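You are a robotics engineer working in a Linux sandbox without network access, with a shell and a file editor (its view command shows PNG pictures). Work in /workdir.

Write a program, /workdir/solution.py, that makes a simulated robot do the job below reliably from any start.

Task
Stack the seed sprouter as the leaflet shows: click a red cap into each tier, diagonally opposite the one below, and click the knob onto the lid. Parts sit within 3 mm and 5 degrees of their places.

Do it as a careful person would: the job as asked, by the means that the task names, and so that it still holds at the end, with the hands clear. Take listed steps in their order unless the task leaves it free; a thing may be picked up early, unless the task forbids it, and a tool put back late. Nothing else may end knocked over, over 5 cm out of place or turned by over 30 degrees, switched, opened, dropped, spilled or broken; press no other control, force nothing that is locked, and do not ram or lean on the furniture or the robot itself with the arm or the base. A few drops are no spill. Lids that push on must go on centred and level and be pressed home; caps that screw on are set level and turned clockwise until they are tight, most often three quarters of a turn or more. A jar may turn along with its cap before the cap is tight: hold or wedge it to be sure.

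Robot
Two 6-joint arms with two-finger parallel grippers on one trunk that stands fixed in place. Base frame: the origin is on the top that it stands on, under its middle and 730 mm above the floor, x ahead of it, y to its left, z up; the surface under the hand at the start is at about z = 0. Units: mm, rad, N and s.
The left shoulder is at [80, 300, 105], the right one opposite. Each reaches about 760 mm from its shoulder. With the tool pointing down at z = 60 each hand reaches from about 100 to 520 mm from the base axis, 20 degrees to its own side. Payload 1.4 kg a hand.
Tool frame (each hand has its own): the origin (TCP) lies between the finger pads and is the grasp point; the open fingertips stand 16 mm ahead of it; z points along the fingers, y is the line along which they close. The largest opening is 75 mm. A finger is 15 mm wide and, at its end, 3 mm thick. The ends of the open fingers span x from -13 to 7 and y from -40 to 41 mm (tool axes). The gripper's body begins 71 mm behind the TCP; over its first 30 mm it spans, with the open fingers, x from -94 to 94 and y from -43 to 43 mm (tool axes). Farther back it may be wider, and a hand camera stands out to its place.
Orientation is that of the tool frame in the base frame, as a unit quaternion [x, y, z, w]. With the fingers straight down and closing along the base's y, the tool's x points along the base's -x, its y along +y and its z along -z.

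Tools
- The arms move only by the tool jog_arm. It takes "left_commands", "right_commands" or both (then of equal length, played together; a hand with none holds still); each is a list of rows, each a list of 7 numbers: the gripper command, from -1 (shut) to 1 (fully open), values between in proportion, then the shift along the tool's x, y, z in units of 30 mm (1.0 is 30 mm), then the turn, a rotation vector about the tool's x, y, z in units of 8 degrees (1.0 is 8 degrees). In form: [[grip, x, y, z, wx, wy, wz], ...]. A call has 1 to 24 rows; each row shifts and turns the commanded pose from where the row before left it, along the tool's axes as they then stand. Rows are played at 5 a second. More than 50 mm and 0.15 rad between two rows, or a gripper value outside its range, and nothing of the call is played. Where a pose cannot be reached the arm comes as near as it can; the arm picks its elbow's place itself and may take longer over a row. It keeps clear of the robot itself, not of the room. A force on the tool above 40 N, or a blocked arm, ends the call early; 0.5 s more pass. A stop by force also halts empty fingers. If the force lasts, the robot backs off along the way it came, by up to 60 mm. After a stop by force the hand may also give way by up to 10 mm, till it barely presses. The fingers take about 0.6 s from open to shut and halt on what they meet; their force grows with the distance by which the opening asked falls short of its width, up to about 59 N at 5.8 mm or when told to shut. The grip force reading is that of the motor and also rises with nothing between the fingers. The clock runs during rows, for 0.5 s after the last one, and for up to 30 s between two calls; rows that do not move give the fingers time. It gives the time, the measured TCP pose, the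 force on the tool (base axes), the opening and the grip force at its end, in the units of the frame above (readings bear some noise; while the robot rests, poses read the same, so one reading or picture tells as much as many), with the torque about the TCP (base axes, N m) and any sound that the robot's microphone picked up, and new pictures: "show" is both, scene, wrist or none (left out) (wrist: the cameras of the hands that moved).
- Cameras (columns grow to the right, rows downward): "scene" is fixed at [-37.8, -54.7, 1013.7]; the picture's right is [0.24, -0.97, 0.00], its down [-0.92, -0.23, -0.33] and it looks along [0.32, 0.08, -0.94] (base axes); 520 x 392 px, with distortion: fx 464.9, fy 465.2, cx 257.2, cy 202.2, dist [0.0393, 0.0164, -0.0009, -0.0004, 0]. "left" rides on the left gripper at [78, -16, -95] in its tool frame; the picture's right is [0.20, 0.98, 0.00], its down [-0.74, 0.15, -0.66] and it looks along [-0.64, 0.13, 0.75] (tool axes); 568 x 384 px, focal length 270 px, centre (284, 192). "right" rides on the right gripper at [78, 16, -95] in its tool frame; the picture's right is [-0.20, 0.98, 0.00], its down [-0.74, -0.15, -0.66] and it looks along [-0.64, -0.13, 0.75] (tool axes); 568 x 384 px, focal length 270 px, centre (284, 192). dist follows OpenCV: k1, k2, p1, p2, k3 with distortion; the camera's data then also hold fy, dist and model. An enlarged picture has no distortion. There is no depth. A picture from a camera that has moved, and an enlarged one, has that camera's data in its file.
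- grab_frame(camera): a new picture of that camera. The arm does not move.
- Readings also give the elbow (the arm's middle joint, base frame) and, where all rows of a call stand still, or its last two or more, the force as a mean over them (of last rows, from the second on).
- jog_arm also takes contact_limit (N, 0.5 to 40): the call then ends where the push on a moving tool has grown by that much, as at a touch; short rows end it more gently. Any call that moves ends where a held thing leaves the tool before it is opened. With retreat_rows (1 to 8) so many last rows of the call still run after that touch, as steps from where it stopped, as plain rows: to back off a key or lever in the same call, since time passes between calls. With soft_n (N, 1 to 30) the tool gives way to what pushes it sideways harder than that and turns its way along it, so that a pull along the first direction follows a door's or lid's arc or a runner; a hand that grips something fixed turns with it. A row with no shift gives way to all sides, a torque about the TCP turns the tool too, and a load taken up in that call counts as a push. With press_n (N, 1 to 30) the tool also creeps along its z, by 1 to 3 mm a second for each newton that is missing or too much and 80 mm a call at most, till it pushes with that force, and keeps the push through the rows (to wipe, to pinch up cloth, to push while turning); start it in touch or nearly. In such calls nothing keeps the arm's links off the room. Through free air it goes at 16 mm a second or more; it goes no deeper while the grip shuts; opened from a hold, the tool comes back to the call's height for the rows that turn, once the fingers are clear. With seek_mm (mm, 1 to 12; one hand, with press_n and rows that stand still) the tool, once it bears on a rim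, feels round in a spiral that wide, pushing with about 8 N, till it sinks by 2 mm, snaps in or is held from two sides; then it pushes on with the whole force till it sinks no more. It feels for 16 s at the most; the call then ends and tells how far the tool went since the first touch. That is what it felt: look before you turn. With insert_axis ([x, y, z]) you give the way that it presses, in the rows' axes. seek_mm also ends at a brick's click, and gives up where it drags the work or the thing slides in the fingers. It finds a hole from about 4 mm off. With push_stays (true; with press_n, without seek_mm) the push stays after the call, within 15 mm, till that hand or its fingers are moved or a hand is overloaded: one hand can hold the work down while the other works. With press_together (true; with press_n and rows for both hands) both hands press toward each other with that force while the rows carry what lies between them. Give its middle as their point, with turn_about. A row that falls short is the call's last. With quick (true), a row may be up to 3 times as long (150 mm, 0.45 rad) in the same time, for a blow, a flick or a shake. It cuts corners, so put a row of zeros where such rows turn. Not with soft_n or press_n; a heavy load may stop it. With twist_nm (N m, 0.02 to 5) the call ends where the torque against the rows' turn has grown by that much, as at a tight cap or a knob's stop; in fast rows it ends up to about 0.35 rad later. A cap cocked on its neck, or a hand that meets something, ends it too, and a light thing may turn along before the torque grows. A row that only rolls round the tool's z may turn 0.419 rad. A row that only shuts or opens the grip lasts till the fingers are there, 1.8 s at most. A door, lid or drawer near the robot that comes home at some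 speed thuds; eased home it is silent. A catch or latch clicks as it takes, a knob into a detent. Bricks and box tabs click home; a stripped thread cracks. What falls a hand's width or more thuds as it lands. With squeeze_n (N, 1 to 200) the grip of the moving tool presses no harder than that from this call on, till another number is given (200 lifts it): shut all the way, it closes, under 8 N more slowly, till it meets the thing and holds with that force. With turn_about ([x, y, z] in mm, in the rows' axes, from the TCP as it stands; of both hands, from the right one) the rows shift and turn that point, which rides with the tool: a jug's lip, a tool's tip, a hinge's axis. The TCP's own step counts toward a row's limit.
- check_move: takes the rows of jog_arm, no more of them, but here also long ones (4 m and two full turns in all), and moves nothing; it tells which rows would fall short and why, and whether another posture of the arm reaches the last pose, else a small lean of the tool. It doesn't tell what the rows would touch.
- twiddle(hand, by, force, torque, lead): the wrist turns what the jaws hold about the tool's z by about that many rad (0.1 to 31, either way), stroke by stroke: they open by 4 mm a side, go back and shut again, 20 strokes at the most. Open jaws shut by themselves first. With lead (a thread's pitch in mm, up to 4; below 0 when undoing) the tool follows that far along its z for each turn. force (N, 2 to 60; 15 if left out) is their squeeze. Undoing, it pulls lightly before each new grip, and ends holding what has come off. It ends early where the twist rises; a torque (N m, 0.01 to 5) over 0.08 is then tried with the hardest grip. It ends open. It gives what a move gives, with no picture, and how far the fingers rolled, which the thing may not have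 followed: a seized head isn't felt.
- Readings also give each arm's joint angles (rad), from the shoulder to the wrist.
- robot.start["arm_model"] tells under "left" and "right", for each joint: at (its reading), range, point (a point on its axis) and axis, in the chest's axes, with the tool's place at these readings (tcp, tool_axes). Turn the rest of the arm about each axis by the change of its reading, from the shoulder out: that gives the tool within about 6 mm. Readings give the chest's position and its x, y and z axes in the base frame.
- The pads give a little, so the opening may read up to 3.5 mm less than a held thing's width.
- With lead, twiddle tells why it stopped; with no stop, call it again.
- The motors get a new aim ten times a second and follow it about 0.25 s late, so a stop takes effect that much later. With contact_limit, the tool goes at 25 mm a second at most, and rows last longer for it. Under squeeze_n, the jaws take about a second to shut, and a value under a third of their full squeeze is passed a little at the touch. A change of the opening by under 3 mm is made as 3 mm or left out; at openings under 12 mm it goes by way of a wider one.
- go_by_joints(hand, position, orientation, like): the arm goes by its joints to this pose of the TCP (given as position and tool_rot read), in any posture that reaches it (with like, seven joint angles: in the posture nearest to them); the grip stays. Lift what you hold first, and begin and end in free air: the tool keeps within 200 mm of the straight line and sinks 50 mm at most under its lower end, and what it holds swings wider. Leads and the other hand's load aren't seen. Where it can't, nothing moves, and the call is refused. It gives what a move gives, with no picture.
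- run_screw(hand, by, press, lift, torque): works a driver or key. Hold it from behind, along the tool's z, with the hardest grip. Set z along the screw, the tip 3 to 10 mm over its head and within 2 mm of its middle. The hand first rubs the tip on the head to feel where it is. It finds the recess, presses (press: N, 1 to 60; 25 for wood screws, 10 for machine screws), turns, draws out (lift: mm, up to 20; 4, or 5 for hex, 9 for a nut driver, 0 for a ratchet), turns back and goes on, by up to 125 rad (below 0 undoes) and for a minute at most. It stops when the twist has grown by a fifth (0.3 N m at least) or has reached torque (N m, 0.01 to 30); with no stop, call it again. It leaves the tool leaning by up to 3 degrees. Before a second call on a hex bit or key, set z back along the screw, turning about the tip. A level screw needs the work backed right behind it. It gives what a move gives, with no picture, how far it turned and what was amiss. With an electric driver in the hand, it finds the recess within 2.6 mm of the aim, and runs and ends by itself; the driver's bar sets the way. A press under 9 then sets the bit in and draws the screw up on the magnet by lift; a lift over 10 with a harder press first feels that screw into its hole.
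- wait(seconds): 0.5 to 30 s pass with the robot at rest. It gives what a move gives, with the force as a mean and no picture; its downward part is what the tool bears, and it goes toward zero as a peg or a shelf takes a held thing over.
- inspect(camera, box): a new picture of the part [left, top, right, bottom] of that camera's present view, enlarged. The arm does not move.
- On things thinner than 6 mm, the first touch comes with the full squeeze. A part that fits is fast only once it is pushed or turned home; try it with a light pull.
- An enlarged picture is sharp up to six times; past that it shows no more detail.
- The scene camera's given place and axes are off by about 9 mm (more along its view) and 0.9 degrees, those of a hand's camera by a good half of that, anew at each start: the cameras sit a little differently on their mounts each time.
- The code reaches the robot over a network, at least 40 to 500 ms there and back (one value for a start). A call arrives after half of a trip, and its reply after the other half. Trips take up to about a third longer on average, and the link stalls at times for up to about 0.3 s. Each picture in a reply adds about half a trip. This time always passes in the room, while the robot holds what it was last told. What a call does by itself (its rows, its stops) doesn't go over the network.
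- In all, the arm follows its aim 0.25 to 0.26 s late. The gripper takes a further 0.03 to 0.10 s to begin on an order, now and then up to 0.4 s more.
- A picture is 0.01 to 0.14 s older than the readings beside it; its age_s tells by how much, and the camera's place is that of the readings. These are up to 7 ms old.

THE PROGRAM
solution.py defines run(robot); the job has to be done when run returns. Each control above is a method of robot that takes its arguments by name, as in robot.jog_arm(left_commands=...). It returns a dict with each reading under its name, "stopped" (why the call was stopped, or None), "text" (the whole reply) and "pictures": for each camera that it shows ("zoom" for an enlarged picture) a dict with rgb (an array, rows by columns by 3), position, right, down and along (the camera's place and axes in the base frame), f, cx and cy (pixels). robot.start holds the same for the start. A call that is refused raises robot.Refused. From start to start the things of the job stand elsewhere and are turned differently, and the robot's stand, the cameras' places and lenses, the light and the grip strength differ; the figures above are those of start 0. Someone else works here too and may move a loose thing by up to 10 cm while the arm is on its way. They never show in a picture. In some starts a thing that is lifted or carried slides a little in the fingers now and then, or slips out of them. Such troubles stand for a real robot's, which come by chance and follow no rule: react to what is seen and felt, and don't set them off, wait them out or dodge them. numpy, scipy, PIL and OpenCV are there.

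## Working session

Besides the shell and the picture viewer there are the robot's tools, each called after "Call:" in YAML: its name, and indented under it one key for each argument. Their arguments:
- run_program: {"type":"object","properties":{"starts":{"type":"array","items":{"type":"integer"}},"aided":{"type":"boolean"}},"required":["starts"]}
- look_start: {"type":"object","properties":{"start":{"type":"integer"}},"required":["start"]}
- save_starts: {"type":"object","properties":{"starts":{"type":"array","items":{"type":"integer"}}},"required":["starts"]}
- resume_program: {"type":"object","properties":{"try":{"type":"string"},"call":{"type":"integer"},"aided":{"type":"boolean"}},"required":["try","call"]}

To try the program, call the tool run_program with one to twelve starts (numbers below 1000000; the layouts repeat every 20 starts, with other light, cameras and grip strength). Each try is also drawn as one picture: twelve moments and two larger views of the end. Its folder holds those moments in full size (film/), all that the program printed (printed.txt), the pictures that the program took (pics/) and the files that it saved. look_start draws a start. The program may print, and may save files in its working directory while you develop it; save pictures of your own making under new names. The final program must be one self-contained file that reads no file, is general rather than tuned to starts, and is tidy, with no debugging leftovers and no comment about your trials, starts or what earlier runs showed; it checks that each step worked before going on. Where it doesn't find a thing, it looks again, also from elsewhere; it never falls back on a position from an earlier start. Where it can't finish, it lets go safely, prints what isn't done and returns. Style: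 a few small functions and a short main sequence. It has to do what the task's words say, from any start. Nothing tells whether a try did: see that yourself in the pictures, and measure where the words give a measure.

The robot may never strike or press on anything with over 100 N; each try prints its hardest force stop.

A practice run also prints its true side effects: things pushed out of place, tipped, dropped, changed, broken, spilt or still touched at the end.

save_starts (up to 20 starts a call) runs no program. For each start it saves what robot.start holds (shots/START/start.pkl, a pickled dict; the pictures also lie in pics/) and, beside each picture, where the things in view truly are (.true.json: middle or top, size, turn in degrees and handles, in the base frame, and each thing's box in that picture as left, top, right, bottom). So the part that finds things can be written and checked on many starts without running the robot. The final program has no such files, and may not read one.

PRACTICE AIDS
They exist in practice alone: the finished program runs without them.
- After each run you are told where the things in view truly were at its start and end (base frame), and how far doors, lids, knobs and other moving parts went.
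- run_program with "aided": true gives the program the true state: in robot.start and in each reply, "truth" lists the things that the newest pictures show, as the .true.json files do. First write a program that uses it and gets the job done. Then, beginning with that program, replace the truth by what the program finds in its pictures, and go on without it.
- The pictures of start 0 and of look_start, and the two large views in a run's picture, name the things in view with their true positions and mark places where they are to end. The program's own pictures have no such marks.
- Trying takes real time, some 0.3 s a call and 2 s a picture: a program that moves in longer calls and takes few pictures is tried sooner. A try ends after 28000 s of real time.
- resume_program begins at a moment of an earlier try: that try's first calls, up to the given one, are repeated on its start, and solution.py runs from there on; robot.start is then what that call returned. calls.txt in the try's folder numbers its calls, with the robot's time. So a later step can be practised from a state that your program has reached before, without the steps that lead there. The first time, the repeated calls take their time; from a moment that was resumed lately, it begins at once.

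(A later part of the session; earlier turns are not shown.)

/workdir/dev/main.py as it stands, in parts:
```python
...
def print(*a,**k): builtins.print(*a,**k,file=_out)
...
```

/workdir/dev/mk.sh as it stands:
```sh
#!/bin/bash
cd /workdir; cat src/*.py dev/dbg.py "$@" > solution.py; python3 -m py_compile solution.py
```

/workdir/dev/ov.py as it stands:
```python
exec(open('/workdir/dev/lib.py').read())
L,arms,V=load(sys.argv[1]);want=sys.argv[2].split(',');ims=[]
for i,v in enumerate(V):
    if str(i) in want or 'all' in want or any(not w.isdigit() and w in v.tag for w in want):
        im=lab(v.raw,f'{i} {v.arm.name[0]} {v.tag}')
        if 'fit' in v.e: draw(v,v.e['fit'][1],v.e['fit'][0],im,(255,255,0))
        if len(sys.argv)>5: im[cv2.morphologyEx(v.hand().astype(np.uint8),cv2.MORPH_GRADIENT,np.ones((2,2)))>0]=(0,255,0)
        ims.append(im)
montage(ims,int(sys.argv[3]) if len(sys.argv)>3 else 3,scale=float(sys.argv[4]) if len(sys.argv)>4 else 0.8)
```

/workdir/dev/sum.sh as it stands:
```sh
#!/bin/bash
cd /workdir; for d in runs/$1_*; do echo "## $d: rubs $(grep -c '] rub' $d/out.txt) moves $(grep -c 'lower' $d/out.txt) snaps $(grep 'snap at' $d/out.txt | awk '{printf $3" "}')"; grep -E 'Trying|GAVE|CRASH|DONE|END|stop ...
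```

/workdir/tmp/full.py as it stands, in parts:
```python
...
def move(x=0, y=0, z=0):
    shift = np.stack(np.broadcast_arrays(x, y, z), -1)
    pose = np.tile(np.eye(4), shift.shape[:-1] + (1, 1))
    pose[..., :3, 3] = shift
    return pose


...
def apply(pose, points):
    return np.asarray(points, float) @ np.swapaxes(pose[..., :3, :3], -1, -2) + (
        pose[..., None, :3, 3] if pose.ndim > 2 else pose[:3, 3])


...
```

Call:
run_program:
  starts: [60,61,63,64,65,66,67,68,69,70]
  aided: true

```text
start 60: the program ran to its end; ended at 344 s after 138 calls; force stops 0; side effects: none; picture: runs/026_start60/film.png
truly, at the start (base frame, mm): sprouter base middle [265.0, -140.0, 25.0], turned 95.0 degrees; sprouting tier middle [252.0, 168.0, 32.0], turned -93.0 degrees; sprouting tier middle [419.0, 230.0, 32.0], turned -108.0 degrees; sprouting tier middle [269.0, -365.0, 32.0], turned -89.0 degrees; sprouter lid middle [418.0, -274.0, 19.0], turned 92.0 degrees; siphon cap middle [193.0, 283.0, 19.0], turned -31.0 degrees; siphon cap middle [308.0, 329.0, 19.0], turned 138.0 degrees; siphon cap middle [153.0, -434.0, 9.0], turned 52.0 degrees; sprouter knob middle [437.0, -391.0, 24.0], turned -68.0 degrees; sprouter tray board middle [331.0, 212.0, 5.0], turned -93.0 degrees; sprouter lid board middle [347.0, -412.0, 5.0], turned -89.0 degrees; leaflet middle [610.0, -100.0, 133.0], turned -90.0 degrees
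truly, at the end (base frame, mm): sprouter base middle [265.0, -140.0, 25.0], turned 95.0 degrees; sprouting tier middle [252.0, 168.0, 32.0], turned -93.0 degrees; sprouting tier middle [399.0, 252.0, 32.0], turned -107.0 degrees; sprouting tier middle [269.0, -365.0, 32.0], turned -89.0 degrees; sprouter lid middle [419.0, -267.0, 18.0], turned 91.0 degrees; siphon cap middle [193.0, 283.0, 19.0], turned -104.0 degrees; siphon cap middle [308.0, 329.0, 19.0], turned -163.0 degrees; siphon cap middle [153.0, -434.0, 9.0], turned 52.0 degrees; sprouter knob middle [437.0, -391.0, 24.0], turned -68.0 degrees; sprouter tray board middle [331.0, 212.0, 5.0], turned -93.0 degrees
GAVE UP 0 the right arm stopped on its way: it fell short

start 61: the program ran to its end; ended at 1302 s after 728 calls; force stops 0; side effects: none; picture: runs/026_start61/film.png
truly, at the start (base frame, mm): sprouter base middle [304.0, -58.0, 25.0], turned 171.0 degrees; sprouting tier middle [246.0, 120.0, 32.0], turned 144.0 degrees; sprouting tier middle [493.0, 212.0, 32.0], turned -57.0 degrees; sprouting tier middle [267.0, -352.0, 32.0], turned -94.0 degrees; sprouter lid middle [421.0, -362.0, 22.0], turned -94.0 degrees; siphon cap middle [218.0, 313.0, 19.0], turned -12.0 degrees; siphon cap middle [418.0, 351.0, 9.0], turned 141.0 degrees; siphon cap middle [254.0, -515.0, 19.0], turned 121.0 degrees; sprouter knob middle [438.0, -469.0, 24.0], turned 128.0 degrees; sprouter tray board middle [345.0, 200.0, 5.0], turned -90.0 degrees; sprouter lid board middle [341.0, -405.0, 5.0], turned -94.0 degrees; leaflet middle [610.0, -100.0, 133.0], turned -90.0 degrees
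truly, at the end (base frame, mm): sprouter base middle [303.0, -59.0, 25.0], turned 171.0 degrees; sprouting tier middle [302.0, -60.0, 102.0], turned -9.0 degrees; sprouting tier middle [301.0, -60.0, 139.0], turned 170.0 degrees; sprouting tier middle [302.0, -59.0, 65.0], turned 171.0 degrees; sprouter lid middle [300.0, -60.0, 166.0], turned -100.0 degrees; siphon cap middle [268.0, -83.0, 132.0], turned 78.0 degrees; siphon cap middle [334.0, -37.0, 95.0], turned 32.0 degrees; siphon cap middle [270.0, -82.0, 58.0], turned -17.0 degrees; sprouter knob middle [229.0, -215.0, 14.0], turned -64.0 degrees; leaflet middle [610.0, -100.0, 133.0], turned -90.0 degrees; sprouter lid board middle [341.0, -405.0, 5.0], turned -94.0 degrees; sprouter tray board middle [345.0, 200.0, 5.0], turned -90.0 degrees
GAVE UP 8 the right arm stopped on its way: stopped in row 19 (right hand): the held thing left the tool; the commanded pose is now the measured one

start 63: the program ran to its end; ended at 1026 s after 651 calls; force stops 0; side effects: none; picture: runs/026_start63/film.png
truly, at the start (base frame, mm): sprouter base middle [324.0, -239.0, 25.0], turned -55.0 degrees; sprouting tier middle [259.0, 36.0, 32.0], turned -80.0 degrees; sprouting tier middle [467.0, 149.0, 32.0], turned -12.0 degrees; sprouting tier middle [256.0, -460.0, 32.0], turned 74.0 degrees; sprouter lid middle [442.0, -550.0, 22.0], turned 19.0 degrees; siphon cap middle [160.0, 196.0, 9.0], turned 30.0 degrees; siphon cap middle [362.0, -34.0, 9.0], turned 178.0 degrees; siphon cap middle [178.0, -562.0, 9.0], turned -32.0 degrees; sprouter knob middle [320.0, -570.0, 24.0], turned -90.0 degrees; sprouter tray board middle [345.0, 100.0, 5.0], turned -90.0 degrees; sprouter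 lid board middle [345.0, -500.0, 5.0], turned -90.0 degrees
truly, at the end (base frame, mm): sprouter base middle [323.0, -239.0, 25.0], turned -55.0 degrees; sprouting tier middle [322.0, -238.0, 102.0], turned -145.0 degrees; sprouting tier middle [322.0, -239.0, 139.0], turned 35.0 degrees; sprouting tier middle [322.0, -238.0, 65.0], turned 35.0 degrees; sprouter lid middle [321.0, -239.0, 166.0], turned 35.0 degrees; sprouter knob middle [505.0, -399.0, 19.0], turned 92.0 degrees; leaflet middle [609.0, -206.0, 133.0], turned -90.0 degrees; sprouter lid board middle [345.0, -500.0, 5.0], turned -90.0 degrees
GAVE UP 8 the right arm stopped on its way: stopped in row 22 (right hand): the held thing left the tool; the commanded pose is now the measured one

start 64: the program ran to its end; ended at 1259 s after 773 calls; force stops 0; side effects: none; picture: runs/026_start64/film.png
truly, at the start (base frame, mm): sprouter base middle [281.0, -151.0, 25.0], turned -52.0 degrees; sprouting tier middle [215.0, 96.0, 32.0], turned -90.0 degrees; sprouting tier middle [397.0, 181.0, 32.0], turned -22.0 degrees; sprouting tier middle [101.0, -539.0, 28.0], turned 95.0 degrees; sprouter lid middle [303.0, -456.0, 22.0], turned 96.0 degrees; siphon cap middle [144.0, 200.0, 19.0], turned -136.0 degrees; siphon cap middle [281.0, 184.0, 19.0], turned -70.0 degrees; siphon cap middle [214.0, -531.0, 19.0], turned 158.0 degrees; sprouter knob middle [258.0, -570.0, 14.0], turned -167.0 degrees; leaflet middle [560.0, -150.0, 133.0], turned -90.0 degrees; sprouter tray board middle [292.0, 145.0, 5.0], turned -90.0 degrees; sprouter lid board middle [283.0, -432.0, 5.0], turned -82.0 degrees
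truly, at the end (base frame, mm): sprouter base middle [277.0, -153.0, 25.0], turned -52.0 degrees; sprouting tier middle [276.0, -153.0, 65.0], turned 37.0 degrees; sprouting tier middle [274.0, -153.0, 139.0], turned 37.0 degrees; sprouting tier middle [275.0, -153.0, 102.0], turned -143.0 degrees; sprouter lid middle [274.0, -153.0, 166.0], turned 127.0 degrees; sprouter knob middle [274.0, -153.0, 179.0], turned -129.0 degrees; sprouter lid board middle [283.0, -432.0, 5.0], turned -82.0 degrees
DONE

start 65: the program ran to its end; ended at 964 s after 454 calls; force stops 0; side effects: none; picture: runs/026_start65/film.png
truly, at the start (base frame, mm): sprouter base middle [276.0, -36.0, 25.0], turned 15.0 degrees; sprouting tier middle [268.0, 252.0, 32.0], turned -90.0 degrees; sprouting tier middle [446.0, 291.0, 32.0], turned 176.0 degrees; sprouting tier middle [268.0, -252.0, 32.0], turned -90.0 degrees; sprouter lid middle [472.0, -330.0, 22.0], turned 32.0 degrees; siphon cap middle [379.0, 402.0, 19.0], turned -71.0 degrees; siphon cap middle [155.0, -349.0, 9.0], turned 78.0 degrees; sprouter knob middle [341.0, -392.0, 24.0], turned -124.0 degrees; sprouter tray board middle [345.0, 300.0, 5.0], turned -90.0 degrees; sprouter lid board middle [345.0, -300.0, 5.0], turned -90.0 degrees; leaflet middle [612.0, -14.0, 133.0], turned -90.0 degrees
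truly, at the end (base frame, mm): sprouter base middle [275.0, -36.0, 25.0], turned 15.0 degrees; sprouting tier middle [268.0, 252.0, 32.0], turned -90.0 degrees; sprouting tier middle [274.0, -35.0, 65.0], turned 15.0 degrees; sprouting tier middle [274.0, -35.0, 102.0], turned -165.0 degrees; sprouter lid middle [472.0, -330.0, 22.0], turned 32.0 degrees; siphon cap middle [218.0, 360.0, 19.0], turned 62.0 degrees; siphon cap middle [294.0, -1.0, 58.0], turned -23.0 degrees; sprouter knob middle [341.0, -392.0, 24.0], turned -124.0 degrees; sprouter tray board middle [345.0, 300.0, 5.0], turned -90.0 degrees; sprouter lid board middle [345.0, -300.0, 5.0], turned -90.0 degrees
GAVE UP 4 too many tries

start 66: the program ran to its end; ended at 1550 s after 1005 calls; force stops 0; side effects: none; picture: runs/026_start66/film.png
truly, at the start (base frame, mm): sprouter base middle [346.0, -162.0, 25.0], turned 108.0 degrees; sprouting tier middle [268.0, 152.0, 32.0], turned -90.0 degrees; sprouting tier middle [444.0, 210.0, 32.0], turned 88.0 degrees; sprouting tier middle [261.0, -402.0, 32.0], turned -93.0 degrees; sprouter lid middle [407.0, -325.0, 22.0], turned 94.0 degrees; siphon cap middle [174.0, 234.0, 9.0], turned -48.0 degrees; siphon cap middle [353.0, 235.0, 19.0], turned -177.0 degrees; siphon cap middle [280.0, -514.0, 19.0], turned 161.0 degrees; sprouter knob middle [410.0, -514.0, 24.0], turned 167.0 degrees; sprouter tray board middle [345.0, 200.0, 5.0], turned -90.0 degrees; sprouter lid board middle [345.0, -400.0, 5.0], turned -90.0 degrees; leaflet middle [610.0, -100.0, 133.0], turned -90.0 degrees
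truly, at the end (base frame, mm): sprouter base middle [342.0, -164.0, 25.0], turned 110.0 degrees; sprouting tier middle [342.0, -166.0, 102.0], turned -160.0 degrees; sprouting tier middle [342.0, -165.0, 139.0], turned 19.0 degrees; sprouting tier middle [342.0, -165.0, 65.0], turned 20.0 degrees; sprouter lid middle [343.0, -164.0, 166.0], turned 109.0 degrees; siphon cap middle [325.0, -201.0, 95.0], turned -48.0 degrees; siphon cap middle [359.0, -129.0, 58.0], turned 109.0 degrees; sprouter knob middle [343.0, -164.0, 179.0], turned 124.0 degrees; sprouter lid board middle [345.0, -400.0, 5.0], turned -90.0 degrees; sprouter tray board middle [345.0, 200.0, 5.0], turned -90.0 degrees
DONE

start 67: the program ran to its end; ended at 2481 s after 1140 calls; force stops 0; side effects: none; picture: runs/026_start67/film.png
truly, at the start (base frame, mm): sprouter base middle [249.0, -162.0, 25.0], turned -25.0 degrees; sprouting tier middle [202.0, 48.0, 32.0], turned -90.0 degrees; sprouting tier middle [351.0, 95.0, 32.0], turned 88.0 degrees; sprouting tier middle [94.0, -583.0, 29.0], turned 10.0 degrees; sprouter lid middle [410.0, -510.0, 22.0], turned 173.0 degrees; siphon cap middle [141.0, 171.0, 19.0], turned -13.0 degrees; siphon cap middle [321.0, -7.0, 19.0], turned 150.0 degrees; siphon cap middle [196.0, -515.0, 19.0], turned -173.0 degrees; sprouter knob middle [273.0, -589.0, 24.0], turned -144.0 degrees; leaflet middle [550.0, -202.0, 133.0], turned -91.0 degrees; sprouter lid board middle [273.0, -481.0, 5.0], turned -93.0 degrees; sprouter tray board middle [280.0, 96.0, 5.0], turned -90.0 degrees
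truly, at the end (base frame, mm): sprouter base middle [247.0, -163.0, 25.0], turned -24.0 degrees; sprouting tier middle [246.0, -163.0, 65.0], turned 66.0 degrees; sprouting tier middle [246.0, -164.0, 139.0], turned 66.0 degrees; sprouting tier middle [246.0, -163.0, 102.0], turned -113.0 degrees; sprouter lid middle [410.0, -510.0, 22.0], turned 173.0 degrees; siphon cap middle [261.0, -200.0, 95.0], turned 134.0 degrees; siphon cap middle [231.0, -127.0, 132.0], turned -43.0 degrees; sprouter knob middle [273.0, -589.0, 24.0], turned -144.0 degrees; sprouter lid board middle [273.0, -481.0, 5.0], turned -93.0 degrees; leaflet middle [550.0, -202.0, 133.0], turned -91.0 degrees
GAVE UP 7 too many tries

start 68: the program ran to its end; ended at 1601 s after 862 calls; force stops 0; side effects: none; picture: runs/026_start68/film.png
truly, at the start (base frame, mm): sprouter base middle [301.0, -32.0, 25.0], turned -40.0 degrees; sprouting tier middle [249.0, 261.0, 32.0], turned -76.0 degrees; sprouting tier middle [451.0, 362.0, 32.0], turned 161.0 degrees; sprouting tier middle [268.0, -252.0, 32.0], turned -90.0 degrees; sprouter lid middle [428.0, -268.0, 22.0], turned 83.0 degrees; siphon cap middle [222.0, 371.0, 19.0], turned -178.0 degrees; siphon cap middle [305.0, 411.0, 19.0], turned 173.0 degrees; siphon cap middle [179.0, -376.0, 9.0], turned 150.0 degrees; sprouter knob middle [345.0, -405.0, 24.0], turned 31.0 degrees; sprouter lid board middle [345.0, -300.0, 5.0], turned -90.0 degrees; sprouter tray board middle [325.0, 309.0, 5.0], turned -78.0 degrees; leaflet middle [610.0, 0.0, 133.0], turned -90.0 degrees
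truly, at the end (base frame, mm): sprouter base middle [300.0, -30.0, 25.0], turned -40.0 degrees; sprouting tier middle [299.0, -30.0, 102.0], turned -129.0 degrees; sprouting tier middle [300.0, -29.0, 139.0], turned 51.0 degrees; sprouting tier middle [299.0, -29.0, 65.0], turned 50.0 degrees; sprouter lid middle [162.0, 61.0, 12.0], turned 45.0 degrees; siphon cap middle [295.0, 10.0, 58.0], turned 13.0 degrees; siphon cap middle [303.0, -69.0, 95.0], turned -156.0 degrees; siphon cap middle [296.0, 10.0, 132.0], turned -47.0 degrees; sprouter knob middle [345.0, -405.0, 24.0], turned 31.0 degrees; sprouter tray board middle [325.0, 309.0, 5.0], turned -78.0 degrees; sprouter lid board middle [345.0, -300.0, 5.0], turned -90.0 degrees
GAVE UP 7 the right arm stopped: stopped (right hand): the held thing left the tool; the commanded pose is now the measured one

start 69: the program ran to its end; ended at 2382 s after 1237 calls; force stops 0; side effects: none; picture: runs/026_start69/film.png
truly, at the start (base frame, mm): sprouter base middle [288.0, -172.0, 25.0], turned -9.0 degrees; sprouting tier middle [255.0, 79.0, 32.0], turned 20.0 degrees; sprouting tier middle [418.0, 225.0, 32.0], turned 175.0 degrees; sprouting tier middle [276.0, -459.0, 32.0], turned -81.0 degrees; sprouter lid middle [422.0, -402.0, 22.0], turned -90.0 degrees; siphon cap middle [174.0, -501.0, 9.0], turned 12.0 degrees; sprouter knob middle [414.0, -535.0, 24.0], turned -57.0 degrees; sprouter tray board middle [342.0, 159.0, 5.0], turned -91.0 degrees; sprouter lid board middle [345.0, -450.0, 5.0], turned -90.0 degrees; leaflet middle [610.0, -150.0, 133.0], turned -90.0 degrees
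truly, at the end (base frame, mm): sprouter base middle [287.0, -171.0, 25.0], turned -8.0 degrees; sprouting tier middle [286.0, -172.0, 102.0], turned -98.0 degrees; sprouting tier middle [285.0, -171.0, 139.0], turned 82.0 degrees; sprouting tier middle [286.0, -172.0, 65.0], turned 82.0 degrees; sprouter lid middle [284.0, -171.0, 166.0], turned -98.0 degrees; siphon cap middle [309.0, -203.0, 95.0], turned 3.0 degrees; siphon cap middle [263.0, -140.0, 58.0], turned -145.0 degrees; sprouter knob middle [422.0, -182.0, 14.0], turned 148.0 degrees; sprouter lid board middle [345.0, -450.0, 5.0], turned -90.0 degrees; sprouter tray board middle [342.0, 159.0, 5.0], turned -91.0 degrees
GAVE UP 8 too many tries

start 70: the program ran to its end; ended at 1525 s after 1060 calls; force stops 0; side effects: none; picture: runs/026_start70/film.png
truly, at the start (base frame, mm): sprouter base middle [230.0, -228.0, 25.0], turned 12.0 degrees; sprouting tier middle [256.0, 31.0, 32.0], turned -92.0 degrees; sprouting tier middle [410.0, 26.0, 32.0], turned -92.0 degrees; sprouting tier middle [246.0, -470.0, 32.0], turned -93.0 degrees; sprouter lid middle [400.0, -478.0, 22.0], turned -93.0 degrees; siphon cap middle [204.0, 161.0, 19.0], turned -19.0 degrees; siphon cap middle [386.0, 148.0, 19.0], turned -90.0 degrees; siphon cap middle [154.0, -555.0, 9.0], turned -121.0 degrees; sprouter knob middle [322.0, -589.0, 24.0], turned -116.0 degrees; leaflet middle [610.0, -200.0, 133.0], turned -90.0 degrees; sprouter tray board middle [334.0, 76.0, 5.0], turned -92.0 degrees; sprouter lid board middle [321.0, -522.0, 5.0], turned -93.0 degrees
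truly, at the end (base frame, mm): sprouter base middle [227.0, -226.0, 25.0], turned 13.0 degrees; sprouting tier middle [226.0, -225.0, 65.0], turned 14.0 degrees; sprouting tier middle [225.0, -225.0, 102.0], turned -166.0 degrees; sprouting tier middle [225.0, -226.0, 139.0], turned 14.0 degrees; sprouter lid middle [224.0, -225.0, 166.0], turned -76.0 degrees; siphon cap middle [205.0, -259.0, 95.0], turned -136.0 degrees; sprouter knob middle [498.0, -358.0, 14.0], turned 109.0 degrees; leaflet middle [610.0, -200.0, 133.0], turned -90.0 degrees; sprouter tray board middle [334.0, 76.0, 5.0], turned -92.0 degrees; sprouter lid board middle [320.0, -523.0, 5.0], turned -93.0 degrees
GAVE UP 8 the right arm stopped on its way: stopped in row 24 (right hand): the held thing left the tool; the commanded pose is now the measured one
```

```bash
cd /workdir; dev/sum.sh 026
```

```text
## runs/026_start60: rubs 0 moves 0 snaps 
GAVE UP the right arm stopped on its way: it fell short
  [call 138 grab_frame says: taken ['taken'] ]
END c(-112,-294,9;317/90) l(154,-127,18;356/7) c(-72,423,19;161/90) c(43,469,19;102/90) k(172,-251,24;197/0) b(0,0,25;0/0) t(-13,308,32;172/0) t(134,392,32;158/0) t(4,-22
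## runs/026_start61: rubs 2 moves 13 snaps 17 20 17 
  [call 387 jog_arm says: stopped in row 24 (left hand): the held thing left the tool; the commanded pose is now the measured one ["left joints allow a turn about the too
  [call 387 jog_arm stopped: stopped in row 24 (left hand): the held thing left the tool; the commanded pose is now the measured one ]
Trying again, as the left arm stopped on its way: stopped in row 24 (left hand): the held thing left the tool; the commanded pose is now the measured one
Trying again, as the knob has shifted in the fingers
  [call 726 jog_arm says: heard: thud | stopped in row 19 (right hand): the held thing left the tool; the commanded pose is now the measured one ["right joints allow a tu
  [call 726 jog_arm stopped: stopped in row 19 (right hand): the held thing left the tool; the commanded pose is now the measured one ]
GAVE UP the right arm stopped on its way: stopped in row 19 (right hand): the held thing left the tool; the commanded pose is now the measured one
  [call 728 grab_frame says: taken ['taken'] ]
END k(-74,-156,14;125/180) b(0,0,25;0/0) c(-33,-23,58;172/0) t(-1,0,65;0/0) c(31,22,95;221/0) t(-1,-1,102;180/0) c(-35,-24,132;267/0) t(-2,-1,139;-1/0) l(-3,-1,166;89/0)
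## runs/026_start63: rubs 0 moves 11 snaps 17 14 23 
Trying again, as the left arm cannot move so: it found no way there; nothing moved
Trying again, as the lid is not where it was
  [call 649 jog_arm says: heard: thud | stopped in row 22 (right hand): the held thing left the tool; the commanded pose is now the measured one ["right joints allow a tu
  [call 649 jog_arm stopped: stopped in row 22 (right hand): the held thing left the tool; the commanded pose is now the measured one ]
GAVE UP the right arm stopped on its way: stopped in row 22 (right hand): the held thing left the tool; the commanded pose is now the measured one
  [call 651 grab_frame says: taken ['taken'] ]
END k(182,-160,19;147/137) b(0,0,25;0/0) c(5,40,58;305/0) t(-1,1,65;90/0) t(-1,1,102;270/0) t(-1,0,139;90/0) l(-2,0,166;90/0)
## runs/026_start64: rubs 6 moves 14 snaps 20 23 20 20 
  [call 232 jog_arm says: stopped in row 2 (right hand): the held thing left the tool; the commanded pose is now the measured one ["right joints allow a turn about the to
  [call 232 jog_arm stopped: stopped in row 2 (right hand): the held thing left the tool; the commanded pose is now the measured one ]
Trying again, as the right arm stopped on its way: stopped in row 2 (right hand): the held thing left the tool; the commanded pose is now the measured one
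  [239 #69] examine cap False [ 303.3 -388.    16. ] lean 0 yaw 133 ([258.0, -340.0, 21.0], -146.0, 0, [10.0, 32.0])
  [call 259 jog_arm says: stopped in row 4 (right hand): the held thing left the tool; the commanded pose is now the measured one ["right joints allow a turn about the to
  [call 259 jog_arm stopped: stopped in row 4 (right hand): the held thing left the tool; the commanded pose is now the measured one ]
Trying again, as the right arm stopped on its way: stopped in row 4 (right hand): the held thing left the tool; the commanded pose is now the measured one
Trying again, as the tier does not go into its seat
DONE calls 772 cpu 50
  [call 773 grab_frame says: taken ['taken'] ]
END b(0,0,25;0/0) t(-1,0,65;89/0) t(-2,0,102;269/0) t(-3,0,139;89/0) l(-3,0,166;179/0) k(-3,0,179;283/0)
## runs/026_start65: rubs 0 moves 4 snaps 14 
  [call 232 jog_arm says: stopped in row 8 (left hand): the held thing left the tool; the commanded pose is now the measured one ["left joints allow a turn about the tool
  [call 232 jog_arm stopped: stopped in row 8 (left hand): the held thing left the tool; the commanded pose is now the measured one ]
Trying again, as the left arm stopped on its way: stopped in row 8 (left hand): the held thing left the tool; the commanded pose is now the measured one
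  [239 #70] examine cap False [252.8 426.6  16. ] lean 0 yaw 29 ([381.0, 403.0, 19.0], 19.0, 90, [8.0, 30.0])
Trying again, as the left arm cannot move so: it found no way there; nothing moved
Trying again, as the left arm cannot move so: it found no way there; nothing moved
Trying again, as the left arm cannot move so: it found no way there; nothing moved
Trying again, as the left arm cannot move so: it found no way there; nothing moved
Trying again, as the left arm cannot move so: it found no way there; nothing moved
Trying again, as the left arm cannot move so: it found no way there; nothing moved
Trying again, as the left arm cannot move so: it found no way there; nothing moved
Trying again, as the left arm cannot move so: it found no way there; nothing moved
## runs/026_start66: rubs 4 moves 22 snaps 20 14 17 20 
Trying again, as the tier does not sit right
Trying again, as the tier does not go into its seat
Trying again, as the lid is not where it was
Trying again, as the lid is not where it was
Trying again, as the lid is not where it was
DONE calls 1004 cpu 74
  [call 1005 grab_frame says: taken ['taken'] ]
END b(0,0,25;0/0) c(17,35,58;-1/0) t(0,-1,65;270/0) c(-17,-37,95;202/0) t(0,-2,102;90/0) t(0,-1,139;269/0) l(1,0,166;-1/0) k(1,0,179;14/0)
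## runs/026_start67: rubs 1 moves 10 snaps 23 17 20 
  [168 #61] examine lid False [-2000.      0.     11.5] lean 0 yaw 0 ([410.0, -510.0, 22.0], 173.0, 0, [10.0, 33.0])
Trying again, as the tier is not where it was
  [585 #97] examine lid False [-2000.      0.     11.5] lean 0 yaw 0 ([410.0, -510.0, 22.0], 173.0, 0, [10.0, 33.0])
Trying again, as a lid is not to be found
  [632 #117] examine lid False [-2000.      0.     11.5] lean 0 yaw 0 ([410.0, -510.0, 22.0], 173.0, 0, [10.0, 33.0])
Trying again, as a lid is not to be found
  [678 #137] examine lid False [-2000.      0.     11.5] lean 0 yaw 0 ([410.0, -510.0, 22.0], 173.0, 0, [10.0, 33.0])
Trying again, as a lid is not to be found
  [724 #157] examine lid False [-2000.      0.     11.5] lean 0 yaw 0 ([410.0, -510.0, 22.0], 173.0, 0, [10.0, 33.0])
Trying again, as a lid is not to be found
  [770 #177] examine lid False [-2000.      0.     11.5] lean 0 yaw 0 ([410.0, -510.0, 22.0], 173.0, 0, [10.0, 33.0])
Trying again, as a lid is not to be found
## runs/026_start68: rubs 5 moves 16 snaps 14 17 14 
Trying again, as the cap is not where it was
Trying again, as the tier does not go into its seat
  [call 795 jog_arm says: stopped in row 4 (right hand): the held thing left the tool; the commanded pose is now the measured one ["right joints allow a turn about the to
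  [call 795 jog_arm stopped: stopped in row 4 (right hand): the held thing left the tool; the commanded pose is now the measured one ]
Trying again, as the right arm stopped on its way: stopped in row 4 (right hand): the held thing left the tool; the commanded pose is now the measured one
  [802 #115] examine lid False [ 448.7 -233.5   26. ] lean 0 yaw 89 ([427.0, -252.0, 22.0], 85.0, 0, [10.0, 33.0])
  [call 826 jog_arm says: heard: thud | stopped in row 9 (right hand): the held thing left the tool; the commanded pose is now the measured one ["right joints allow a tur
  [call 826 jog_arm stopped: stopped in row 9 (right hand): the held thing left the tool; the commanded pose is now the measured one ]
Trying again, as the right arm stopped on its way: stopped in row 9 (right hand): the held thing left the tool; the commanded pose is now the measured one
Trying again, as the lid has shifted in the fingers
  [call 861 go_by_joints says: stopped (right hand): the held thing left the tool; the commanded pose is now the measured one [] ]
  [call 861 go_by_joints stopped: stopped (right hand): the held thing left the tool; the commanded pose is now the measured one ]
## runs/026_start69: rubs 0 moves 13 snaps 17 23 17 
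Trying again, as the tier has moved
  [call 512 jog_arm says: stopped in row 4 (left hand): the held thing left the tool; the commanded pose is now the measured one ["left joints allow a turn about the tool
  [call 512 jog_arm stopped: stopped in row 4 (left hand): the held thing left the tool; the commanded pose is now the measured one ]
Trying again, as the left arm stopped on its way: stopped in row 4 (left hand): the held thing left the tool; the commanded pose is now the measured one
Trying again, as the lid is not where it was
  [729 #110] examine lid False [ 301.6 -166.4  163.7] lean 0 yaw -7 ([284.0, -171.0, 166.0], -98.0, 0, [154.0, 177.0])
  [742 #116] examine lid False [ 302.3 -166.6  163.2] lean 0 yaw -7 ([284.0, -171.0, 166.0], -98.0, 0, [154.0, 177.0])
  [747 #118] examine lid False [ 300.9 -165.7  164. ] lean 0 yaw -7 ([284.0, -171.0, 166.0], -98.0, 0, [154.0, 177.0])
Trying again, as a lid is not to be found
  [775 #130] examine lid False [ 301.6 -166.4  163.7] lean 0 yaw -7 ([284.0, -171.0, 166.0], -98.0, 0, [154.0, 177.0])
  [788 #136] examine lid False [ 302.2 -166.7  163.1] lean 0 yaw -7 ([284.0, -171.0, 166.0], -98.0, 0, [154.0, 177.0])
  [793 #138] examine lid False [ 300.7 -165.4  163.9] lean 0 yaw -8 ([284.0, -171.0, 166.0], -98.0, 0, [154.0, 177.0])
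## runs/026_start70: rubs 0 moves 21 snaps 17 17 26 
Trying again, as the knob has shifted in the fingers
Trying again, as the knob has shifted in the fingers
Trying again, as the knob has shifted in the fingers
Trying again, as the knob has shifted in the fingers
Trying again, as the knob has shifted in the fingers
Trying again, as the knob has shifted in the fingers
Trying again, as the knob has shifted in the fingers
Trying again, as the knob has shifted in the fingers
Trying again, as the knob has shifted in the fingers
Trying again, as the knob has shifted in the fingers
Trying again, as the knob has shifted in the fingers
  [call 1058 jog_arm says: heard: thud | stopped in row 24 (right hand): the held thing left the tool; the commanded pose is now the measured one ["right joints allow a t
```

```bash
cd /workdir && for s in 61 63 64 65 68 69; do echo "#### $s"; grep -v says runs/026_start$s/out.txt | grep -B4 -A3 'stopped: stopped' | grep -v Trying | cut -c1-150 | sed 's/; the commanded.*//' ; done | head -120
```

```text
#### 61
===== cap 4
PLAN cap left 0.56 lean 5  w 42 from [315.4 302.4  20.2] to [275.  125.   10.8] tilts -38 47
PLAN cap left 0.08 lean 19  w 42 from [421.7 366.2   6.7] to [275.  125.   12.9] tilts 27 -45
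  [375 #81] confirm cap share 1.00 [-2.4 -1.4 -1.1 -0.4 -0.   0.1] w 41.7
  [call 387 jog_arm stopped: stopped in row 24 (left hand): the held thing left the tool
  [394 #83] examine cap True [301.  196.8  19.1] lean 90 yaw 35 ([296.0, 188.0, 19.0], 124.0, 90, [6.0, 32.0])
PLAN cap left -0.08 lean 19  w 42 from [301.  196.8  19.1] to [275.  125.   12.9] tilts -22 49
--
  [709 #108] confirm knob share 1.00 [-0.7 -1.7  0.5 -0.2 -1.  -0.3] w 54.0
  [722 #109] check_hold knob share 0.45 None w 29.1
  [723 #110] check_hold knob share 0.47 None w 29.1
  [call 726 jog_arm stopped: stopped in row 19 (right hand): the held thing left the tool
GAVE UP the right arm stopped on its way: stopped in row 19 (right hand): the held thing left the tool
state end.pkl at call 727
END k(-74,-156,14;125/180) b(0,0,25;0/0) c(-33,-23,58;172/0) t(-1,0,65;0/0) c(31,22,95;221/0) t(-1,-1,102;180/0) c(-35,-24,132;267/0) t(-2,-1,139;-1/0
#### 63
  [631 #102] confirm knob share 1.00 [-1.8 -1.5 -0.7 -0.6 -0.  -0.3] w 54.0
  [645 #103] check_hold knob share 0.71 [-0.8  0.5  0.  -0.1 -0.   0. ] w 28.9
  [646 #104] confirm lid share 0.52 None w 28.9
  [call 649 jog_arm stopped: stopped in row 22 (right hand): the held thing left the tool
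GAVE UP the right arm stopped on its way: stopped in row 22 (right hand): the held thing left the tool
state end.pkl at call 650
END k(182,-160,19;147/137) b(0,0,25;0/0) c(5,40,58;305/0) t(-1,1,65;90/0) t(-1,1,102;270/0) t(-1,0,139;90/0) l(-2,0,166;90/0)
#### 64
PLAN cap left 0.56 lean 12  w 42 from [138.3 199.9  20.8] to [230.  110.   11.9] tilts -30 48
PLAN cap left 0.64 lean 5  w 42 from [277.8 181.8  18.3] to [215.   95.   10.8] tilts 44 -39
PLAN cap right 0.85 lean 90  w 42 from [ 198.4 -534.9   19. ] to [ 365. -340.   19.] tilts 10 10
  [218 #67] confirm cap share 1.00 [-1.  -1.1 -0.3  0.1  0.1  0.1] w 41.7
  [call 232 jog_arm stopped: stopped in row 2 (right hand): the held thing left the tool
  [239 #69] examine cap False [ 303.3 -388.    16. ] lean 0 yaw 133 ([258.0, -340.0, 21.0], -146.0, 0, [10.0, 32.0])
  [245 #72] examine cap True [ 246.4 -344.    21.7] lean 2 yaw 31 ([258.0, -340.0, 21.0], -146.0, 0, [10.0, 32.0])
PLAN cap left 0.56 lean 12  w 42 from [138.3 199.9  20.8] to [230.  110.   11.9] tilts -30 48
PLAN cap left 0.64 lean 5  w 42 from [277.8 181.8  18.3] to [215.   95.   10.8] tilts 44 -39
PLAN cap right 0.98 last  w 42 from [ 246.4 -344.    21.7] to [ 276.8 -113.2   47.4] tilts 1 0
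  [248 #73] confirm cap share 1.00 [ 0.1  0.7 -0.3  0.2 -0.4 -0. ] w 42.4
  [call 259 jog_arm stopped: stopped in row 4 (right hand): the held thing left the tool
  [268 #76] examine cap True [ 268.7 -335.6   21.6] lean 1 yaw -122 ([279.0, -332.0, 21.0], -132.0, 0, [10.0, 32.0])
PLAN cap left 0.56 lean 12  w 42 from [138.3 199.9  20.8] to [230.  110.   11.9] tilts -30 48
#### 65
PLAN cap right 0.23 lean 19  w 42 from [ 147.  -350.5   10. ] to [140.  -55.    2.9] tilts -26 45
PLAN cap left 0.95 lean 90  w 42 from [161.  391.4  11.7] to [245. 470.   9.] tilts -2 -2
PLAN cap left 0.70 lean 5  w 42 from [379.6 404.1  19.7] to [380.  380.   10.8] tilts -36 47
  [223 #68] confirm cap share 1.00 [-0.1  1.7 -1.2 -0.1 -1.   0.1] w 41.8
  [call 232 jog_arm stopped: stopped in row 8 (left hand): the held thing left the tool
  [239 #70] examine cap False [252.8 426.6  16. ] lean 0 yaw 29 ([381.0, 403.0, 19.0], 19.0, 90, [8.0, 30.0])
  [246 #73] examine cap True [217.3 362.5  20.8] lean 89 yaw 152 ([218.0, 360.0, 19.0], 62.0, 90, [6.0, 32.0])
#### 68
===== lid 7
PLAN lid right 0.83 last  w 36 from [ 438.8 -273.6   21.1] to [318.3 -37.  153. ] tilts 23 24
  [778 #112] confirm tier share 0.98 [-0.4  6.3  2.2  0.3 -0.5 -0.5] w 36.0
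  [781 #113] confirm lid share 1.03 [ 3.1 -2.9 -0.1 -0.6 -0.1 -0.5] w 36.0
  [call 795 jog_arm stopped: stopped in row 4 (right hand): the held thing left the tool
  [800 #114] <genexpr> lid share 0.43 None w 0.0
  [802 #115] <genexpr> lid share 0.36 None w 0.0
--
  [806 #117] examine lid True [ 438.9 -258.6   20.5] lean 0 yaw 84 ([427.0, -252.0, 22.0], 85.0, 0, [10.0, 33.0])
PLAN lid right 0.83 last  w 36 from [ 438.9 -258.6   20.5] to [318.  -30.7 155.2] tilts 24 24
  [809 #118] confirm tier share 0.88 [-1.2  0.9  0.2  0.7 -0.6 -0. ] w 36.0
  [812 #119] confirm lid share 0.97 [ 2.6 -1.9  0.3 -0.3 -0.1 -0.4] w 36.0
  [call 826 jog_arm stopped: stopped in row 9 (right hand): the held thing left the tool
  [831 #120] <genexpr> lid share 1.00 [12.7 21.6  1.3  0.8  6.2 -0.7] w 0.0
  [831 #120] examine lid True [ 431.  -153.4   17.7] lean 6 yaw 93 ([415.0, -147.0, 18.0], 95.0, 6, [-1.0, 37.0])
--
  [838 #122] confirm lid share 0.82 [-0.5  3.5 -0.3  0.1 -0.3 -0.6] w 36.0
  [855 #123] check_hold lid share 0.21 None w 9.5
  [856 #124] check_hold lid share 0.19 None w 9.5
  [call 861 go_by_joints stopped: stopped (right hand): the held thing left the tool
GAVE UP the right arm stopped: stopped (right hand): the held thing left the tool
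state end.pkl at call 861
END l(-138,91,12;85/0) k(45,-375,24;71/0) b(0,0,25;0/0) c(-5,40,58;53/0) t(-1,1,65;90/0) c(3,-39,95;244/0) t(-1,0,102;271/0) c(-4,40,132;353/0) t(0,1,
#### 69
PLAN tier left 0.68 last  w 27 from [437.4 238.3  37.2] to [ 303.6 -168.1  115.7] tilts 33 35
  [498 #91] confirm tier share 0.93 [-0.4 -6.3  2.6 -0.8 -1.  -0.3] w 27.0
  [502 #92] confirm tier share 0.87 [-4.  -9.5 -7.8  1.8  1.2 -1.1] w 27.0
  [call 512 jog_arm stopped: stopped in row 4 (left hand): the held thing left the tool
  [517 #93] <genexpr> tier share 0.99 [-3.7 34.8  1.9  0.2 -0.5  6.7] w 0.0
  [517 #93] examine tier True [430.8 203.2  28.9] lean 0 yaw 171 ([417.0, 199.0, 32.0], 170.0, 0, [10.0, 54.0])
```

```bash
cd /workdir && sed -n '216,234p;246,261p' runs/026_start64/calls.txt | cut -c1-120; grep -n 'state' runs/026_start64/out.txt runs/026_start68/out.txt; grep -v says runs/026_start70/out.txt | sed -n '/===== knob/,$p' | cut -c1-150 | head -12;  python3 dev/ov.py runs/026_start68 113,119,122,123 4 0.7; cp tmp/a.png tmp/b.png; python3 dev/ov.py runs/026_start61 108,109 4 0.7; cp tmp/a.png tmp/c.png;  python3 dev/ov.py runs/026_start63 103,104 4 0.7; python3 -c "
import cv2,numpy as np
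b,c,a=[cv2.imread('tmp/%s.png'%n) for n in 'bca'];w=b.shape[1]//2
cv2.imwrite('tmp/a.png',np.vstack([b,np.hstack([c[:,:w],a[:,:w]])]))"
```

```text
216 493.8 s jog_arm
217 498.2 s jog_arm
218 498.3 s inspect
219 499.1 s go_by_joints
220 499.9 s go_by_joints
221 500.8 s go_by_joints
222 501.5 s go_by_joints
223 502.3 s go_by_joints
224 503.1 s go_by_joints
225 503.9 s go_by_joints
226 504.7 s go_by_joints
227 506.4 s jog_arm
228 507.3 s go_by_joints
229 508.1 s go_by_joints
230 508.9 s go_by_joints
231 514.3 s jog_arm
232 515.0 s jog_arm
233 515.8 s go_by_joints
234 516.6 s go_by_joints
246 538.1 s jog_arm
247 540.3 s jog_arm
248 540.4 s inspect
249 541.2 s go_by_joints
250 542.1 s go_by_joints
251 542.9 s go_by_joints
252 543.7 s go_by_joints
253 544.4 s go_by_joints
254 545.2 s go_by_joints
255 547.0 s jog_arm
256 547.8 s go_by_joints
257 548.6 s go_by_joints
258 549.5 s go_by_joints
259 551.0 s jog_arm
260 551.8 s go_by_joints
261 552.6 s go_by_joints
runs/026_start64/out.txt:1:state sv.pkl at call 140
runs/026_start64/out.txt:16:state s0.pkl at call 171
runs/026_start64/out.txt:26:state s1.pkl at call 214
runs/026_start64/out.txt:54:state s2.pkl at call 312
runs/026_start64/out.txt:63:state s3.pkl at call 349
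runs/026_start64/out.txt:78:state s4.pkl at call 437
runs/026_start64/out.txt:104:state s5.pkl at call 598
runs/026_start64/out.txt:116:state s6.pkl at call 689
runs/026_start64/out.txt:124:state s7.pkl at call 728
runs/026_start64/out.txt:133:state s8.pkl at call 770
runs/026_start64/out.txt:135:state end.pkl at call 772
runs/026_start68/out.txt:1:state sv.pkl at call 138
runs/026_start68/out.txt:16:state s0.pkl at call 172
runs/026_start68/out.txt:26:state s1.pkl at call 215
runs/026_start68/out.txt:59:state s2.pkl at call 386
runs/026_start68/out.txt:68:state s3.pkl at call 427
runs/026_start68/out.txt:87:state s4.pkl at call 527
runs/026_start68/out.txt:113:state s5.pkl at call 689
runs/026_start68/out.txt:125:state s6.pkl at call 772
runs/026_start68/out.txt:155:state end.pkl at call 861
===== knob 8
PLAN knob right 0.78 last  w 54 from [ 327.  -584.2   25.6] to [ 224.4 -221.1  166.1] tilts 31 32
  [620 #101] confirm knob share 1.00 [-1.5 -1.3  1.  -0.2 -0.7 -0.1] w 53.8
  [636 #102] check_hold knob share 0.40 None w 28.9
  [637 #103] check_hold knob share 0.38 None w 28.9
Trying again, as the knob has shifted in the fingers
  [651] lower knob rest 0.4 [1.5 0.5] ([354.0, -181.0, 14.0], -33.0, 1, [0.0, 29.0])
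  [660 #105] examine knob True [ 350.2 -174.5   14.9] lean 1 yaw -44 ([354.0, -181.0, 14.0], -33.0, 0, [0.0, 28.0])
PLAN knob right 0.77 last  w 54 from [ 350.2 -174.5   14.9] to [ 224.4 -221.1  166.1] tilts 33 32
  [663 #106] confirm knob share 1.00 [-1.2  2.4  0.7 -0.   0.8 -0.2] w 54.2
  [674 #107] check_hold knob share 0.35 None w 28.9
  [675 #108] check_hold knob share 0.35 None w 28.9
```

View /workdir/tmp/a.png

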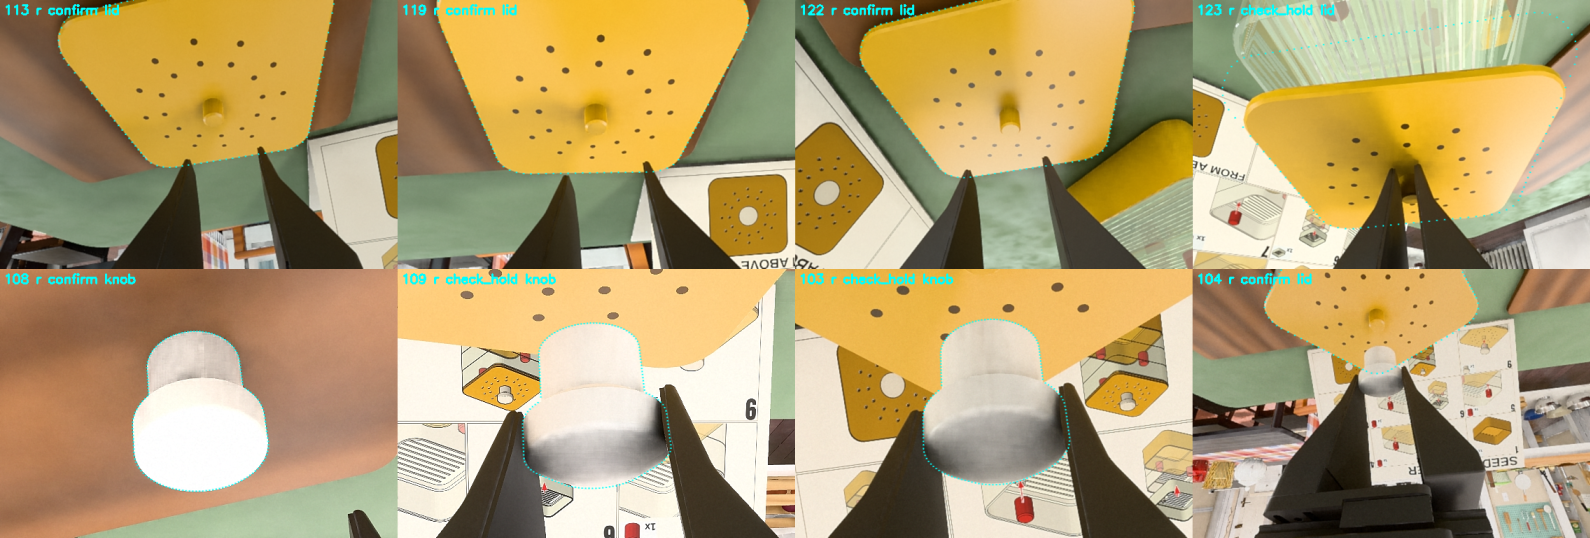

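```bash
cd /workdir && cat > dev/e13.py <<'E'
def run(robot):
    np.set_printoptions(precision=1,suppress=True)
    def st(t,r):
        P=move(*r['right_position']);P[:3,:3]=Rotation.from_quat(r['right_tool_rot']).as_matrix()
        tr=robot.grab_frame(camera='right')['truth'];c=min([x for x in tr if 'cap' in x['name']],key=lambda x:norm(P[:3,3]-x['centre']))
        print(t,r['time'],'w',r['right_width'],r['right_gripper_force'],apply(inv(P),c['centre']),c['tilt'],(r['stopped'] or '')[:50])
        return r['stopped']
    st('0',robot.wait(seconds=.5))
    for v in (0.15,0.15,0.4,0.4,0.85,0.85,0.85):
        n=int(2.4/v)
        for s in (1,-1):
            if st('v%.2f'%v,robot.jog_arm(right_commands=[[-1,0,s*v,0,0,0,0]]*n)): return
E
dev/mk.sh dev/e13.py
```

```text
(no output)
```

Call:
resume_program:
  try: "026_start64"
  call: 258
  aided: true

```text
start 64: the program ran to its end; ended at 553 s after 4 calls; force stops 0; side effects: none; picture: runs/027_start64/film.png
truly, at the start (base frame, mm): sprouter base middle [281.0, -151.0, 25.0], turned -52.0 degrees; sprouting tier middle [215.0, 96.0, 32.0], turned -90.0 degrees; sprouting tier middle [397.0, 181.0, 32.0], turned -22.0 degrees; sprouting tier middle [101.0, -539.0, 28.0], turned 95.0 degrees; sprouter lid middle [303.0, -456.0, 22.0], turned 96.0 degrees; siphon cap middle [144.0, 200.0, 19.0], turned -136.0 degrees; siphon cap middle [281.0, 184.0, 19.0], turned -70.0 degrees; siphon cap middle [214.0, -531.0, 19.0], turned 158.0 degrees; sprouter knob middle [258.0, -570.0, 14.0], turned -167.0 degrees; leaflet middle [560.0, -150.0, 133.0], turned -90.0 degrees; sprouter tray board middle [292.0, 145.0, 5.0], turned -90.0 degrees; sprouter lid board middle [283.0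, -432.0, 5.0], turned -82.0 degrees
truly, at the end (base frame, mm): sprouter base middle [280.0, -151.0, 25.0], turned -52.0 degrees; sprouting tier middle [279.0, -151.0, 65.0], turned 38.0 degrees; sprouting tier middle [397.0, 181.0, 32.0], turned -22.0 degrees; sprouting tier middle [101.0, -539.0, 28.0], turned 95.0 degrees; sprouter lid middle [303.0, -456.0, 22.0], turned 96.0 degrees; siphon cap middle [142.0, 202.0, 19.0], turned 134.0 degrees; siphon cap middle [283.0, 185.0, 19.0], turned 20.0 degrees; siphon cap middle [261.0, -357.0, 21.0], turned -135.0 degrees; sprouter knob middle [258.0, -570.0, 14.0], turned -167.0 degrees; sprouter lid board middle [283.0, -432.0, 5.0], turned -82.0 degrees; leaflet middle [560.0, -150.0, 133.0], turned -90.0 degrees
0 550.5 w 16.9 34.9 [ 4.7 -1.8 16.2] 0 
v0.15 552.4 w 0.0 28.6 [ -8.5 -14.8  53.8] 0 stopped in row 6 (right hand): the held thing left
```

```bash
cd /workdir && ls src runs | tail -28 | tr '\n' ' ' && echo && echo '## 60' && tail -8 runs/026_start60/calls.txt && echo '## 65' && grep -v says runs/026_start65/out.txt | sed -n '/===== cap 4/,$p' | cut -c1-160 | head -10 && echo '## 63' && grep -B4 -A3 'cannot move' runs/026_start63/out.txt | cut -c1-160 && echo '## 66' && grep -v says runs/026_start66/out.txt | grep -B9 -A1 'Trying again, as the tier' | cut -c1-170
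```

```text
021_start42 022_start42 023_start42 024_start42 025_start42 026_start60 026_start61 026_start63 026_start64 026_start65 026_start66 026_start67 026_start68 026_start69 026_start70 027_start64  src: a_geom.py b_world.py c_arm.py d_vision.py e_survey.py f_look.py g_plan.py h_find.py i_handle.py j_main.py 
## 60
131 326.8 s inspect
132 332.4 s jog_arm
133 336.2 s jog_arm
134 336.2 s inspect
135 341.8 s jog_arm
136 343.2 s jog_arm
137 344.0 s go_by_joints
138 344.1 s grab_frame
## 65
===== cap 4
PLAN cap right 0.28 lean 19  w 42 from [ 147.  -350.5   10. ] to [ 245.  -475.     2.9] tilts -26 45
PLAN cap left 0.63 lean 5  w 42 from [217.3 362.5  20.8] to [245.  125.    0.8] tilts 45 -39
  [375 #84] confirm cap share 0.93 [ 1.2 -0.  -0.2  0.  -1.1 -0. ] w 41.8
Trying again, as the left arm cannot move so: it found no way there; nothing moved
PLAN cap right 0.28 lean 19  w 42 from [ 147.  -350.5   10. ] to [ 245.  -475.     2.9] tilts -26 45
PLAN cap left 0.63 lean 5  w 42 from [218.5 362.4  20.9] to [245.  125.    0.8] tilts 44 -39
  [382 #85] confirm cap share 0.93 [0.2 0.2 0.  0.1 0.1 0.1] w 41.8
Trying again, as the left arm cannot move so: it found no way there; nothing moved
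PLAN cap right 0.28 lean 19  w 42 from [ 147.  -350.5   10. ] to [ 245.  -475.     2.9] tilts -26 45
## 63
===== cap 4
PLAN cap left 0.55 lean 12  w 42 from [154.7 192.6  10.6] to [230.   65.   11.9] tilts 32 -40
PLAN cap right 0.59 lean 90 rough w 50.4 from [365.8 -28.3  10.1] to [365. -55.   9.] tilts 0 -0
  [328 #78] confirm cap share 0.97 [ 3.6  2.   2.4 -2.   3.6 -0.4] w 42.1
Trying again, as the left arm cannot move so: it found no way there; nothing moved
PLAN cap left 0.54 lean 12  w 42 from [158.5 194.2  12.3] to [230.   65.   11.9] tilts 32 -44
PLAN cap right 0.59 lean 90 rough w 50.4 from [365.8 -28.3  10.1] to [365. -55.   9.] tilts 0 -0
  [336 #79] confirm cap share 0.97 [ 0.9  1.6 -0.4 -0.2  1.4  0.2] w 42.1
## 66
state s2.pkl at call 326
===== tier 3
PLAN tier left 0.89 lean 0  w 27 from [436.3 220.   31.4] to [230. -25.   0.] tilts 0 0
PLAN tier right 0.90 last  w 27 from [260.4 157.4  31.3] to [ 347.1 -151.6   80.3] tilts 15 15
  [329 #76] confirm tier share 0.98 [-1.7 -2.7 -0.1  0.3 -0.1  0.9] w 28.9
  [333 #77] confirm tier share 0.97 [ 0.6  3.2  5.7 -0.   1.3  0.5] w 28.9
  [349 #78] check_hold tier share 0.54 [-4.4  3.6  3.   1.7 -2.  -0.6] w 2.7
  [359] lower tier rest 3.3 [ 0.3 -2. ] ([342.0, -165.0, 66.0], 19.0, 1, [43.0, 89.0])
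  [365 #79] confirm tier share 0.91 [ 3.4 -6.8  0.3  3.1 -0.2  1.9] w 14.8
Trying again, as the tier does not sit right
PLAN tier left 0.67 lean 0  w 27 from [436.3 220.   31.4] to [440. 440.   0.] tilts 0 0
--
  [381 #81] check_hold tier share 0.82 [ 3.9  0.2 -1.5  0.5 -0.3  1.3] w 2.7
  [390] lower tier rest 6.6 [ 0.5 -0.4] ([341.0, -164.0, 65.0], 20.0, 0, [43.0, 87.0])
  [399] rub False ([341.0, -164.0, 65.0], 20.0, 0, [43.0, 87.0]) ([341.0, -164.0, 65.0], 20.0, 0, [43.0, 87.0])
  [403 #82] check_hold tier share 0.80 [ 3.3  1.3  0.2 -0.  -0.4  0.1] w 2.7
  [415] lower tier rest 6.6 [ 0.2 -0. ] ([341.0, -164.0, 65.0], 20.0, 0, [43.0, 87.0])
  [424] rub False ([342.0, -165.0, 65.0], 19.0, 0, [43.0, 87.0]) ([342.0, -165.0, 65.0], 19.0, 0, [43.0, 87.0])
  [428 #83] check_hold tier share 0.78 [ 0.2  0.2 -0.2 -0.1 -0.5  0. ] w 2.7
  [440] lower tier rest 6.1 [-0.5 -0. ] ([342.0, -165.0, 65.0], 19.0, 0, [43.0, 87.0])
  [449] rub False ([342.0, -164.0, 65.0], 19.0, 0, [43.0, 87.0]) ([342.0, -164.0, 65.0], 19.0, 0, [43.0, 87.0])
Trying again, as the tier does not go into its seat
  [469] lower tier rest 0.4 [1.2 0.9] ([221.0, -34.0, 22.0], -160.0, 0, [0.0, 44.0])
```

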